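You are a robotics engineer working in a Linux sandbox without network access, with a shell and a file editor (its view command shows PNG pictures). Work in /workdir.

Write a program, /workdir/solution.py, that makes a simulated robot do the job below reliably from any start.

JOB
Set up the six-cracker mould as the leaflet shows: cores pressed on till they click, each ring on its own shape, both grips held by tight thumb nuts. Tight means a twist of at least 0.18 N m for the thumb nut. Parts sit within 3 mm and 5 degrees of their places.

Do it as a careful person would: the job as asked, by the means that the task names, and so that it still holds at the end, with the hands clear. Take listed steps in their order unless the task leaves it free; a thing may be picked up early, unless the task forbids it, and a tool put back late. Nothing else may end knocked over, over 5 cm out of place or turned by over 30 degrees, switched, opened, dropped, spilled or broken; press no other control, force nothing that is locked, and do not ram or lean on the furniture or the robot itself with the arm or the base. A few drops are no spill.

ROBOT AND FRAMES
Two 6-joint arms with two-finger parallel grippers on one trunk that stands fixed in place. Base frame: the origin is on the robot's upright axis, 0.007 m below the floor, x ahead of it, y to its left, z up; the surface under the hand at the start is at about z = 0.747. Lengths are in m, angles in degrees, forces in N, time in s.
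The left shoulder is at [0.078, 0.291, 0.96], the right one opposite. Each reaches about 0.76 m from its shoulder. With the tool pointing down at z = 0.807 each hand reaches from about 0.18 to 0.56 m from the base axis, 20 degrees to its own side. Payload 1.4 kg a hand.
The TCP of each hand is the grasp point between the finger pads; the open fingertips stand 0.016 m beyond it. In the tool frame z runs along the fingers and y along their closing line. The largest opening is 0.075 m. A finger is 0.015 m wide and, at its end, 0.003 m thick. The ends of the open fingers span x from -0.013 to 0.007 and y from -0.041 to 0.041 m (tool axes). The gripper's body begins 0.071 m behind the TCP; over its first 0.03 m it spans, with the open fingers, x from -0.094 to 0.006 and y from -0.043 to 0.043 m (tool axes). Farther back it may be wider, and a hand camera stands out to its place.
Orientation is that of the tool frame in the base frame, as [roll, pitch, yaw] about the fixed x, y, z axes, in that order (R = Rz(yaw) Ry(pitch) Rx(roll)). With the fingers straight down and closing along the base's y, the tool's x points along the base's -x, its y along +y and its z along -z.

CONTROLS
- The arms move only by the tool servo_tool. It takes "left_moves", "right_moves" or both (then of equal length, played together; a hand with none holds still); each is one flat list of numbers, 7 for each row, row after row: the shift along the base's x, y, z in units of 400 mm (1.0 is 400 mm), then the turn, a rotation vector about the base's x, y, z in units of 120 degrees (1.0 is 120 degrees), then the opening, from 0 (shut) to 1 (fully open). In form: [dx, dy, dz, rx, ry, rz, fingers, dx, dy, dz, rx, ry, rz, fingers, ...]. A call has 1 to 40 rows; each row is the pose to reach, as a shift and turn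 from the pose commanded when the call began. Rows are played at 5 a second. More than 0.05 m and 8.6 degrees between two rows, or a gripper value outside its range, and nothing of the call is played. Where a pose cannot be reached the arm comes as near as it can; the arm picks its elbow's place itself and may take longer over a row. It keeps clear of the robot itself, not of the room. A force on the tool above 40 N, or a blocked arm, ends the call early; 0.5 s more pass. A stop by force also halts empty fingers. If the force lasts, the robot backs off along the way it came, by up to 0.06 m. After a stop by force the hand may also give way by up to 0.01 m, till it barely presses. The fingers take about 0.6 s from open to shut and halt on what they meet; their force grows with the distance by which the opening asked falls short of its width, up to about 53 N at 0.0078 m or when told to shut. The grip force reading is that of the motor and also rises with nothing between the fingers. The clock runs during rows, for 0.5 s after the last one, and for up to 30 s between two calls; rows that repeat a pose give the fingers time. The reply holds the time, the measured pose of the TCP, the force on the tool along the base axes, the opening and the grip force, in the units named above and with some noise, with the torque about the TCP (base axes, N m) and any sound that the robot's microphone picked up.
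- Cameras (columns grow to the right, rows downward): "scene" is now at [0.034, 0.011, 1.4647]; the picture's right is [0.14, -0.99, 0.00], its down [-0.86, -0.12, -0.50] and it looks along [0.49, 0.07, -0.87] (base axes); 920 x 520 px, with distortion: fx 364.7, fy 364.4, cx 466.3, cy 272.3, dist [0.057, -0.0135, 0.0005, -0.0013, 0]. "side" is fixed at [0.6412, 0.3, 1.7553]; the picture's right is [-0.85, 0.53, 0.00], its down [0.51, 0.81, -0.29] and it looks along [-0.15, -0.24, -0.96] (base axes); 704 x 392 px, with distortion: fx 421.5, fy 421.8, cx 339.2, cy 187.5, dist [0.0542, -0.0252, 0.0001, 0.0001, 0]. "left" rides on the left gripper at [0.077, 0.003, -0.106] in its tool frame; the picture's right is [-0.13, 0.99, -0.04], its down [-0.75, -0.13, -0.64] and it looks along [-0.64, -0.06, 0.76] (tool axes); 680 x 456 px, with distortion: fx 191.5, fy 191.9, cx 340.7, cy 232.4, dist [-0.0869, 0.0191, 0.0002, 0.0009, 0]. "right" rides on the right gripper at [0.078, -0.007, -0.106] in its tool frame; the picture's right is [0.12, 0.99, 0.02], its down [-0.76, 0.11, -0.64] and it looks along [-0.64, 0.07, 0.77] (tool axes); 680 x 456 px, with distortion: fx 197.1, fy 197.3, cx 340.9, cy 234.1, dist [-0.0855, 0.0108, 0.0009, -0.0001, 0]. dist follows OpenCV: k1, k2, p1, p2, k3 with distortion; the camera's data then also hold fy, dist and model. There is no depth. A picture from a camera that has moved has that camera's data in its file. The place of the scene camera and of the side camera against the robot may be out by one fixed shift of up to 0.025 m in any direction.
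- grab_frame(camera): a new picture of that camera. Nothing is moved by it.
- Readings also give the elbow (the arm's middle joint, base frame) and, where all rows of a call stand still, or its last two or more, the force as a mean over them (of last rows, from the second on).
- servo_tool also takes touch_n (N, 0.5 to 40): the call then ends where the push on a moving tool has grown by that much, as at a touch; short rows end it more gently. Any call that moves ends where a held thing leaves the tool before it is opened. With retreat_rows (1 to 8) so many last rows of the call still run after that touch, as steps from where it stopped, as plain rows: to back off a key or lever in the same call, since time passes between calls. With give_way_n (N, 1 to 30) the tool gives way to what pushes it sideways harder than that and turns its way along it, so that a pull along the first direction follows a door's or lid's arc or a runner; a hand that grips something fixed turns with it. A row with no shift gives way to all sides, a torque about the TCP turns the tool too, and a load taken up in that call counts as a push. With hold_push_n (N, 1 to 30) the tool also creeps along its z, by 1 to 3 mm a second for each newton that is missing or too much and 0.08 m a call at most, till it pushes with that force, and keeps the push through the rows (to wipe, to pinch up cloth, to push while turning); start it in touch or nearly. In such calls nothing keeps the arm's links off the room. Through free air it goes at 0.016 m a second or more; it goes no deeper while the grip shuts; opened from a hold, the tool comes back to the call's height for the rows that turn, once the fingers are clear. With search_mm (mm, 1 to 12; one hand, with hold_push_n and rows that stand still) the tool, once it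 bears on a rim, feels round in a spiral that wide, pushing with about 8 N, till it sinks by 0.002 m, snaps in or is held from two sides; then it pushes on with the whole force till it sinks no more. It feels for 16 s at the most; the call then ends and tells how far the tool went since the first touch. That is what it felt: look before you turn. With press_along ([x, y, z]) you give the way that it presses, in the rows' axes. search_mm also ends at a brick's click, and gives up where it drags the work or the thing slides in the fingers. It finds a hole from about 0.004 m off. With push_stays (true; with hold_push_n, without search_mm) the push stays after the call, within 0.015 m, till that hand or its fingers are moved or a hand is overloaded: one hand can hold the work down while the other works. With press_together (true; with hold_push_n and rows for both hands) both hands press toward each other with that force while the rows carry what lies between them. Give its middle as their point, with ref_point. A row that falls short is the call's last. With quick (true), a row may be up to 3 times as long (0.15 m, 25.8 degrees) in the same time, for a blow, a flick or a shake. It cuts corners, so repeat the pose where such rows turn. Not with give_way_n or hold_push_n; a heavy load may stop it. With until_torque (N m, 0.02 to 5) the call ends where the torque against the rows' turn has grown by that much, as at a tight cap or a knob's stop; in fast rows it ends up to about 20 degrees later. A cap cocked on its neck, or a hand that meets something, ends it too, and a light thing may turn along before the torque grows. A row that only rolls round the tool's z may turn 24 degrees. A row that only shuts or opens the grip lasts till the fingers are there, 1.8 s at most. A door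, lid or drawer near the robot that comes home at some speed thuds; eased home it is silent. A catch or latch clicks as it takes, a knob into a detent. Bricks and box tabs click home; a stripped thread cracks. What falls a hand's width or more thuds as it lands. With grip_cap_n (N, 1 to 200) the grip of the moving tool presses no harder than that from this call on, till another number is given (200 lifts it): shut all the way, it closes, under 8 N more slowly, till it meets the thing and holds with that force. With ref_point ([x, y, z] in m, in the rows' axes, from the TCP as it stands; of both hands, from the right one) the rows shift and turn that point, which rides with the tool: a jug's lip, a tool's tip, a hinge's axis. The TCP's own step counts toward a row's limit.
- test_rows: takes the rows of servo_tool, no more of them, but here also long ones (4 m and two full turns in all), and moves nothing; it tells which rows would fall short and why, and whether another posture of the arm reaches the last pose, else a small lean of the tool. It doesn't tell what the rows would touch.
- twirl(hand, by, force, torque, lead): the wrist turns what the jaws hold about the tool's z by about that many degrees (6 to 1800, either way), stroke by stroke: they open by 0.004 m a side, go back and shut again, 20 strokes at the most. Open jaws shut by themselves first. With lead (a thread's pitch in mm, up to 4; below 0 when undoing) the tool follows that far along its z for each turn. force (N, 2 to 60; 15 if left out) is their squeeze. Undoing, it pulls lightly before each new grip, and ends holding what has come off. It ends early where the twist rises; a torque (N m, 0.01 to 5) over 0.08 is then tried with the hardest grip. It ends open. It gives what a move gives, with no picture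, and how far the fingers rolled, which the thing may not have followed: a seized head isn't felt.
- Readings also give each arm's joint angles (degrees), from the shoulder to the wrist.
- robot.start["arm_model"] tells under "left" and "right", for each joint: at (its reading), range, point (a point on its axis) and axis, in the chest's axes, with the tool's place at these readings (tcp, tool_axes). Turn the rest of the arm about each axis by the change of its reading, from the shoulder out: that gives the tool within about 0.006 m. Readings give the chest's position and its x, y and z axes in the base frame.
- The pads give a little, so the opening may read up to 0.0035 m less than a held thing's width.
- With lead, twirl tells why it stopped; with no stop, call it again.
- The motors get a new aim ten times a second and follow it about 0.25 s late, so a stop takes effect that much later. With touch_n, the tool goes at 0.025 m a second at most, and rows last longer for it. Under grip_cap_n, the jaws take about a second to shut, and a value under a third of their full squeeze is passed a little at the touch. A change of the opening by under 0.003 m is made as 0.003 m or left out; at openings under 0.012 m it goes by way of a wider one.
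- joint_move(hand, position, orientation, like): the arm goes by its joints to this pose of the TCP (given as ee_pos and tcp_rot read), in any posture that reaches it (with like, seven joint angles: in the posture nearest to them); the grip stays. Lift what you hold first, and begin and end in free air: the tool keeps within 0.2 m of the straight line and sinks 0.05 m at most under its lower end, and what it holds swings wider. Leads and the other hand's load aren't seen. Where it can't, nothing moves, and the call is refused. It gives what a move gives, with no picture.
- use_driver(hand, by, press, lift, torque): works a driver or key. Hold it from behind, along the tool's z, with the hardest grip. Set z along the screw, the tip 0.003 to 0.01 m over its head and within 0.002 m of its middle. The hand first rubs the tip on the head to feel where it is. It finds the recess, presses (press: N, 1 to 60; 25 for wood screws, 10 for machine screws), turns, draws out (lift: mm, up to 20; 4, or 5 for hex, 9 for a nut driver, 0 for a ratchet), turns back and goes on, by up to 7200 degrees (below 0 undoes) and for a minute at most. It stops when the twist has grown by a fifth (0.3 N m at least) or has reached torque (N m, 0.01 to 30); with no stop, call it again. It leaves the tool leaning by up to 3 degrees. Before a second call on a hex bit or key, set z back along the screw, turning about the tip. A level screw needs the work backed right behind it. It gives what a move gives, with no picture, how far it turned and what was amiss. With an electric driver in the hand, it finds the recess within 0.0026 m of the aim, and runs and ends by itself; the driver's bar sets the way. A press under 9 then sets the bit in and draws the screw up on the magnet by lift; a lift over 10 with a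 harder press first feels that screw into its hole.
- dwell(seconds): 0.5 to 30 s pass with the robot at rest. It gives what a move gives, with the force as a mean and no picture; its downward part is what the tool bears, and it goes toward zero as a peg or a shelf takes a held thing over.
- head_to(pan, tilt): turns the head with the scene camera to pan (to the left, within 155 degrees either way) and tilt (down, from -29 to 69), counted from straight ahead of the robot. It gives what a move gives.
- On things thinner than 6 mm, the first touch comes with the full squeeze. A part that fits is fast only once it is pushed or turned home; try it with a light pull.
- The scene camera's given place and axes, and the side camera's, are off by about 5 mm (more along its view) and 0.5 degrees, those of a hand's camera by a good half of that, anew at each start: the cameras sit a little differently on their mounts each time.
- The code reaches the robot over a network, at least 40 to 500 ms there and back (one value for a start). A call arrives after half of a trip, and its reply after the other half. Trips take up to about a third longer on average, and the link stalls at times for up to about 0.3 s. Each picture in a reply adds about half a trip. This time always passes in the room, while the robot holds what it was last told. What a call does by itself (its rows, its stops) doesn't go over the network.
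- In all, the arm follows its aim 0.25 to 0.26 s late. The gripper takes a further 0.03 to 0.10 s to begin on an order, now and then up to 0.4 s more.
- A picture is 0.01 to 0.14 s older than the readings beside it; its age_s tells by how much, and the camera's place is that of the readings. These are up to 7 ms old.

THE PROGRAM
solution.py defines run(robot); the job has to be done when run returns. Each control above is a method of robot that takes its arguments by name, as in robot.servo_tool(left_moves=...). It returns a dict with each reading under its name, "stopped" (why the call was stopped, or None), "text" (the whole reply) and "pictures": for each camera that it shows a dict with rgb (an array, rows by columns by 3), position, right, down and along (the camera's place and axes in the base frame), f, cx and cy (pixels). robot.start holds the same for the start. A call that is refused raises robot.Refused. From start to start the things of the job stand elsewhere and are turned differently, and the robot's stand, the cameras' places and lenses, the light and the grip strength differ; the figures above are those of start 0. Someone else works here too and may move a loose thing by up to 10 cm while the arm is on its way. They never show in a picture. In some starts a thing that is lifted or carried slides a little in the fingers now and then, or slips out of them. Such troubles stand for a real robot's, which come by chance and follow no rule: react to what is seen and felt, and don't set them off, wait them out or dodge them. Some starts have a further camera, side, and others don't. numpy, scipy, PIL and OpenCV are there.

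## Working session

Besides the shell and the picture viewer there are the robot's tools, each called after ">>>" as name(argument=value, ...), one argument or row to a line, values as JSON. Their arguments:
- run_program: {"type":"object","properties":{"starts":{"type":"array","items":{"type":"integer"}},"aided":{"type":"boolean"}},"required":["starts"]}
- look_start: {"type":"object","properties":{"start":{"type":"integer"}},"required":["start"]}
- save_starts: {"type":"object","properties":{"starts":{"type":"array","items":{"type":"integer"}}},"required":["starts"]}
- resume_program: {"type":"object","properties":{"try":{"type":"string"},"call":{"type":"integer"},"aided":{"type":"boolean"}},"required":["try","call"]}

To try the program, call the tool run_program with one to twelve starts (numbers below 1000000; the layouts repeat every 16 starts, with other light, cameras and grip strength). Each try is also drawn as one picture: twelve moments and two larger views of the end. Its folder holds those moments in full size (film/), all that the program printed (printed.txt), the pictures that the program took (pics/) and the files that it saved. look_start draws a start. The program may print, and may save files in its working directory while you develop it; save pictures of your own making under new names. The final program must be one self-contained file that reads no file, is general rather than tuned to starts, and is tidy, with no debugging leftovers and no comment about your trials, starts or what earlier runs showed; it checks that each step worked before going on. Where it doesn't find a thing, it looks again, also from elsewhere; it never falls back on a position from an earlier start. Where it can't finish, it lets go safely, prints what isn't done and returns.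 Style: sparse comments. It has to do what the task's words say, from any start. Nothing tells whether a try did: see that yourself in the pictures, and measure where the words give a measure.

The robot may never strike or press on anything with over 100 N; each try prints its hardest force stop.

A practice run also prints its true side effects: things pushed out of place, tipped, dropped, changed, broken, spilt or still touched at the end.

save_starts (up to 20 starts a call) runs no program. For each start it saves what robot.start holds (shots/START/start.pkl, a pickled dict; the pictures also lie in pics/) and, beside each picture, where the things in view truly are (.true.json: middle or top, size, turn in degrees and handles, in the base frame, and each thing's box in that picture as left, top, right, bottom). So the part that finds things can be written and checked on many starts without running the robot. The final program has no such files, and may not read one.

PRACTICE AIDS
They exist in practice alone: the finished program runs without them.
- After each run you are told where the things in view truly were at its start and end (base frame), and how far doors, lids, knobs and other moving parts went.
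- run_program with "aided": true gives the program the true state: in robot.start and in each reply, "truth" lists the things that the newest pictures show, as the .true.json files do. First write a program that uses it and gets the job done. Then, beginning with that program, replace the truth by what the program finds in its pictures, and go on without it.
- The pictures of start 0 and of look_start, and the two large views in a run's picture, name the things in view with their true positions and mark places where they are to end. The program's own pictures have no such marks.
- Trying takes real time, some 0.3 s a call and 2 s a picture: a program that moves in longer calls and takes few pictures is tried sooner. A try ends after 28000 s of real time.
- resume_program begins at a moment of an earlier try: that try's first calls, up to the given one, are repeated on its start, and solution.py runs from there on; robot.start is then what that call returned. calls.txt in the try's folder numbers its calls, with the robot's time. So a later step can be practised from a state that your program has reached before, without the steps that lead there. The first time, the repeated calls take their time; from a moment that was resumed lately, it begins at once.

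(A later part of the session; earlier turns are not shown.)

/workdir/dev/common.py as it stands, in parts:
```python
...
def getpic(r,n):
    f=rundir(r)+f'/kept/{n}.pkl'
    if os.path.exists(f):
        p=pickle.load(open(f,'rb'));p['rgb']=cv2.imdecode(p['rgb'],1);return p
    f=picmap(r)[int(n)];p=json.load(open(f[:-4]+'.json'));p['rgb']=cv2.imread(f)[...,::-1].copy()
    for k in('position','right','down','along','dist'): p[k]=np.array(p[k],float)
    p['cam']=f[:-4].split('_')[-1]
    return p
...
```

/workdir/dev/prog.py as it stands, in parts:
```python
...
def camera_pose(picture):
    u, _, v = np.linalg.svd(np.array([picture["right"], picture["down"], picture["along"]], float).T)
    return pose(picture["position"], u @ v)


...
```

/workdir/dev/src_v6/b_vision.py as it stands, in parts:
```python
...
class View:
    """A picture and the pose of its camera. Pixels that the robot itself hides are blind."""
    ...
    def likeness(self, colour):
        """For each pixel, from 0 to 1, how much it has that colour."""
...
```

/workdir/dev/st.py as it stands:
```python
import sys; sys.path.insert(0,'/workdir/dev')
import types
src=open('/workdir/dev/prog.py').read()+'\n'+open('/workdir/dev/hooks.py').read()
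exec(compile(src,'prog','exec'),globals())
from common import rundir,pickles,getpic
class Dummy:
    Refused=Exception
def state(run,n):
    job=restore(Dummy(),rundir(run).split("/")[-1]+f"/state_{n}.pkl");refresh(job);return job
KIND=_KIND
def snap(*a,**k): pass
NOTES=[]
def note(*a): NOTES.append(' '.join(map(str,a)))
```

```bash
cd /workdir && sed -n '1,/^class Prism/p' dev/src/b_vision.py | head -120; sed -n '/^class Fit/,$p' dev/src/b_vision.py; grep -A12 'def getpic' dev/common.py
```

```text
# ---------------------------------------------------------------- shapes

class Prism:
class Fit:
    """Pose of a shape fitted to the edges in some views, held near T by sigma (shifts, then turns, in these axes).

    Blur and shade move all edges in or out alike; that swell is fitted too, so that it does not pass for distance."""

    def __init__(self, views, shape, T, sigma, others=(), reaches=(5, 3, 2), axes=np.eye(3)):
        scaled = np.kron(np.eye(2), axes) / sigma
        prior, stiffness, swell = T, block_diag(scaled @ scaled.T, SWELL), 0.0
        for reach in reaches:
            edges = [outline(view, shape, T, others) for view in views]
            marks = [find_edges(view, edge, T, reach) for view, edge in zip(views, edges)]

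            def misses(P):
                return swell + np.concatenate([((v.project(apply(P, X)) - at) * n).sum(1) for v, (X, at, n) in zip(views, marks)])

            for _ in range(3):
                miss = misses(T)
                J = np.stack([(misses(twisted(T, 1e-5 * d)) - miss) / 1e-5 for d in np.eye(6)] + [np.ones(len(miss))], 1)
                weight = 1 / (1 + (miss / (0.25 * reach)) ** 2) / (0.5 * reach) ** 2
                normal = J.T @ (J * weight[:, None])
                step = -np.linalg.solve(normal + stiffness, J.T @ (weight * miss) + stiffness @ np.r_[difference(T, prior), swell])
                T, swell = twisted(T, step[:6]), swell + step[6]
        self.T, self.information = T, normal[:6, :6]
        self.swell = swell  # dev
        self.count = int((abs(miss) < 0.8).sum())
        self.share = self.count / (sum(len(edge[0]) for edge in edges) + 1e-9)
        scores, seen = np.array([contrast(v, edge, T) for v, edge in zip(views, edges)])[..., 0].T
        self.found = self.share / (seen.mean() + 1e-9)
        self.merit = min((scores.mean() + self.share / max(seen.mean(), 0.5)) / 2, 0.15 + scores[seen > 0.4].min(initial=1))
def getpic(r,n):
    f=rundir(r)+f'/kept/{n}.pkl'
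    if os.path.exists(f):
        p=pickle.load(open(f,'rb'));p['rgb']=cv2.imdecode(p['rgb'],1);return p
    f=picmap(r)[int(n)];p=json.load(open(f[:-4]+'.json'));p['rgb']=cv2.imread(f)[...,::-1].copy()
    for k in('position','right','down','along','dist'): p[k]=np.array(p[k],float)
    p['cam']=f[:-4].split('_')[-1]
    return p
def pickles(f):
    out=[]
    with open(f,'rb') as h:
        while True:
            try: out.append(pickle.load(h))
```

```bash
cd /workdir && sed -n '/^COLOURS/,/^def outline/p' dev/src/b_vision.py | head -130; cat > dev/p5.py <<'E'
from st import *
run,stn,armi,n,col=sys.argv[1],int(sys.argv[2]),int(sys.argv[3]),int(sys.argv[4]),sys.argv[5]
job=state(run,stn);a=job.arms[armi];p=getpic(run,n);v=View(p,camera_pose(p),a.palette)
print(a.palette.white,{k:np.round(c,2).tolist() for k,c in a.palette.colours.items()})
L=(v.likeness(col)*255).astype(np.uint8)
cv2.imwrite('/workdir/dev/t.png',np.hstack([v.rgb[...,::-1].astype(np.uint8),np.dstack([L]*3)]))
E
ls runs/036_start78/kept runs/036_start78/*.pkl | tr '\n' ' '; python3 dev/p5.py 36_78 531 0 533 yellow
```

```text
COLOURS = {
    "white": [(0.0, 0.0), (0.02, 0.06)],
    "board": [(0.22, 0.45), (0.28, 0.62)],
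    "table": [(-0.30, -0.25), (-0.35, -0.60)],
    "green": [(-0.35, 0.25), (-0.55, 0.65)],
    "pink": [(0.45, -0.05), (1.00, -0.10)],
    "yellow": [(0.12, 1.00), (0.30, 1.50)],
    "brown": [(0.62, 0.45), (0.85, 0.75)],
}
GROUNDS = ("white", "board", "table")
CHROMA_STEP, CHROMA_BINS = 0.025, 160
GAMMA = 1.3
SWELL = 4.0


def chroma(rgb, white):
    L = np.log(rgb / white + 8)
    return np.stack([L[..., 0] - L[..., 1], (L[..., 0] + L[..., 1]) / 2 - L[..., 2]], -1)


class Palette:
    """What the colours of the job look like to one camera."""

    def __init__(self):
        self.white = np.ones(3, np.float32)
        self.colours = {name: np.array(ends) for name, ends in COLOURS.items()}
        self.update()

    def update(self):
        axis = (np.arange(CHROMA_BINS) - CHROMA_BINS / 2 + 0.5) * CHROMA_STEP
        grid = np.stack(np.meshgrid(axis, axis, indexing="ij"), -1)
        far = {}
        for name, shades in self.colours.items():
            for a, b in zip(shades, shades[1:]):
                t = np.clip((grid - a) @ (b - a) / ((b - a) @ (b - a) + 1e-9), 0, 1)
                far[name] = np.minimum(far.get(name, np.inf), norm((grid - a - t[..., None] * (b - a)) * [1.4, 1], axis=-1))
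        self.tables = {}
        for name, own in far.items():
            other = np.min([d * (1 if n in GROUNDS else 2) for n, d in far.items() if n != name], 0)
            self.tables[name] = np.clip(0.5 + 1.2 * (other - own) / (other + own + 1e-6), 0, 1).astype(np.float32).ravel()
        # White in the shade takes on much of the colour round it.
        tinge = np.max([grid @ c.mean(0) / norm(c.mean(0)) ** 2 for name, c in self.colours.items() if name != "white"], 0)
        self.tables["white"] = np.clip(1.3 - 1.2 * tinge, 0, 1).astype(np.float32).ravel()


class View:
    """A picture and the pose of its camera. Pixels that the robot itself hides are blind."""

    def __init__(self, picture, T, palette):
        self.rgb = np.asarray(picture["rgb"], np.float32)
        self.T, self.palette = T, palette
        self.focal = np.array([picture["f"], picture.get("fy", picture["f"])])
        self.middle = np.array([picture["cx"], picture["cy"]])
        self.dist = np.array(picture.get("dist", np.zeros(5)), float)
        self.blind = np.zeros(self.rgb.shape[:2], np.float32)
        self.maps, self.bins = {}, None

    @property
    def eye(self):
        return self.T[:3, 3]

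    def project(self, X):
        c = (X - self.eye) @ self.T[:3, :3]
        depth = np.maximum(c[..., 2], 1e-4)
        x, y = c[..., 0] / depth, c[..., 1] / depth
        k1, k2, p1, p2, k3 = self.dist
        r = np.minimum(x * x + y * y, 6.0)
        g = 1 + r * (k1 + r * (k2 + r * k3))
        u = np.stack([x * g + 2 * p1 * x * y + p2 * (r + 2 * x * x), y * g + 2 * p2 * x * y + p1 * (r + 2 * y * y)], -1)
        return np.where((r < 6)[..., None], u, 9 * u / norm(u + 1e-9, axis=-1, keepdims=True)) * self.focal + self.middle

    def on_level(self, pixels, z):
        """The points at height z that these pixels show."""
        u = (np.array(pixels, float).reshape(-1, 1, 2) - self.middle) / self.focal
        rays = np.c_[cv2.undistortPoints(u, np.eye(3), self.dist)[:, 0], np.ones(len(u))] @ self.T[:3, :3].T
        return self.eye + rays * ((z - self.eye[2]) / np.minimum(rays[:, 2], -0.02))[:, None]

    def pixel_size(self, point):
        return norm(point - self.eye) / self.focal[0]

    def sample(self, image, pixels, outside=0.0):
        grid = pixels.astype(np.float32).reshape(-1, pixels.shape[-2], 2)
        if not grid.size:
            return np.zeros(pixels.shape[:-1] + image.shape[2:], np.float32)
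        values = cv2.remap(image, grid, None, cv2.INTER_LINEAR, borderValue=outside)
        return values.reshape(pixels.shape[:-1] + image.shape[2:])

    def sees(self, pixels):
        return self.sample(self.blind, pixels, 1.0) < 0.01

    def likeness(self, colour):
        """For each pixel, from 0 to 1, how much it has that colour."""
        if self.bins is None:
            cell = np.clip(chroma(self.rgb, self.palette.white) / CHROMA_STEP + CHROMA_BINS / 2, 0, CHROMA_BINS - 1)
            self.bins = cell[..., 0].astype(int) * CHROMA_BINS + cell[..., 1].astype(int)
        if colour not in self.maps:
            self.maps[colour] = self.palette.tables[colour][self.bins]
            if colour == "white":
                self.maps[colour] *= np.clip(self.rgb[..., 1] / 20 - 1, 0, 1)
        return self.maps[colour]

    def repaint(self):
        self.maps, self.bins = {}, None

    def mask(self, X, margin):
        """The pixels that a convex body ahead of the camera covers."""
        hull = cv2.convexHull(self.project(X).round().astype(np.int32))
        image = cv2.fillConvexPoly(np.zeros(self.blind.shape, np.uint8), hull, 1)
        return cv2.polylines(image, [hull], True, 1, 2 * margin) > 0

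    def cover(self, X, margin):
        """The same for a body that may reach behind the camera."""
        def ahead(points):
            local = (points - self.eye) @ self.T[:3, :3]
            return points[2.3 * local[:, 2] > norm(local[:, :2], axis=1)]

        if len(ahead(X)) < len(X):
            X = ahead(np.linspace(X[:, None], X[None], 9).reshape(-1, 3))
        return self.mask(X, margin) if len(X) >= 3 else np.zeros(self.blind.shape, bool)

    def hide(self, X, margin):
        self.blind[self.cover(X, margin)] = 1

    def blobs(self, colour, least):
        count, _, stats, centres = cv2.connectedComponentsWithStats(
            ((self.likeness(colour) > 0.5) & (self.blind == 0)).astype(np.uint8))
        keep = [i for i in range(1, count) if stats[i, cv2.CC_STAT_AREA] >= least]
        return centres[keep], stats[keep, cv2.CC_STAT_AREA]


runs/036_start78/log.pkl runs/036_start78/state_531.pkl runs/036_start78/state_555.pkl runs/036_start78/state_563.pkl runs/036_start78/state_587.pkl  runs/036_start78/kept: 513.pkl 517.pkl 530.pkl 533.pkl 536.pkl 538.pkl 540.pkl 542.pkl 544.pkl 546.pkl 554.pkl 557.pkl 562.pkl 565.pkl 568.pkl 570.pkl 572.pkl 574.pkl 576.pkl 578.pkl 586.pkl [1.0885 0.9878 0.9236] {'white': [[0.0, 0.0], [0.02, 0.06]], 'board': [[0.17000000178813934, 0.36000001430511475], [0.23000000417232513, 0.47999998927116394]], 'table': [[-0.23000000417232513, -0.3400000035762787], [-0.3799999952316284, -0.550000011920929]], 'green': [[-0.34, 0.45], [-0.35, 0.43], [-0.35, 0.24], [-0.52, 0.39]], 'pink': [[0.69, 0.07], [0.64, 0.04], [0.6, -0.01], [0.62, -0.05]], 'yellow': [[0.24, 1.14], [0.24, 1.11], [0.2, 1.04], [0.12, 1.26]], 'brown': [[0.75, 0.9], [0.62, 0.75], [0.52, 0.47], [0.54, 0.5]]}
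```

View /workdir/dev/t.png

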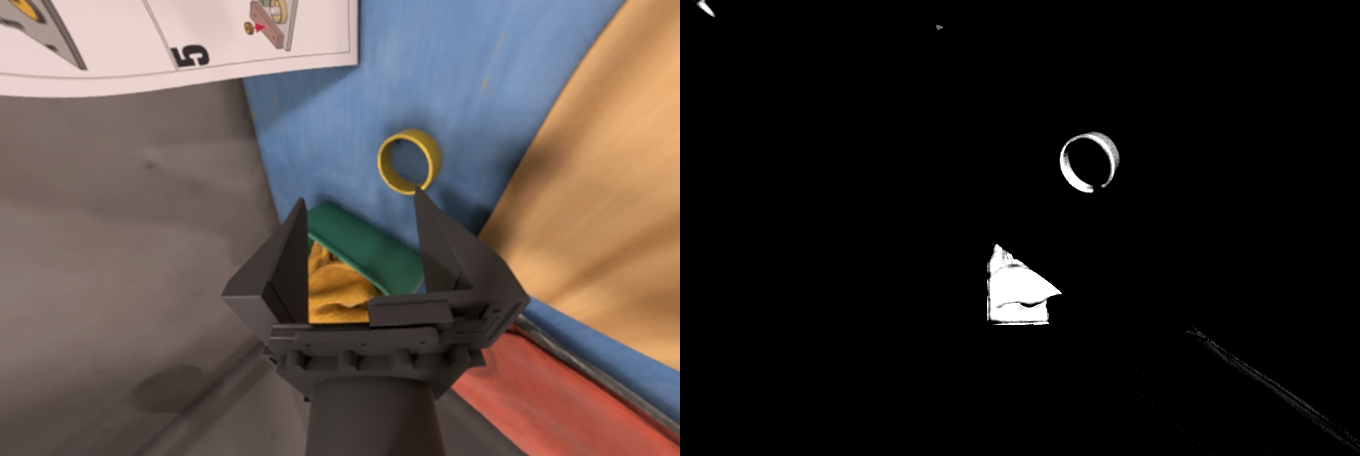

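```bash
cd /workdir && wc dev/src/*.py
```

```text
   164    780   5422 dev/src/a_geometry.py
   328   2229  16675 dev/src/b_vision.py
   193   1390   9783 dev/src/c_parts.py
   245   1319  11306 dev/src/d_arm.py
    79    530   4152 dev/src/e_calib.py
   302   2014  17391 dev/src/f_bench.py
   244   1897  15004 dev/src/g_plan.py
   192   1188  10374 dev/src/h_cell.py
   314   1947  17740 dev/src/i_handling.py
   163    780   7476 dev/src/j_job.py
  2224  14074 115323 total
```

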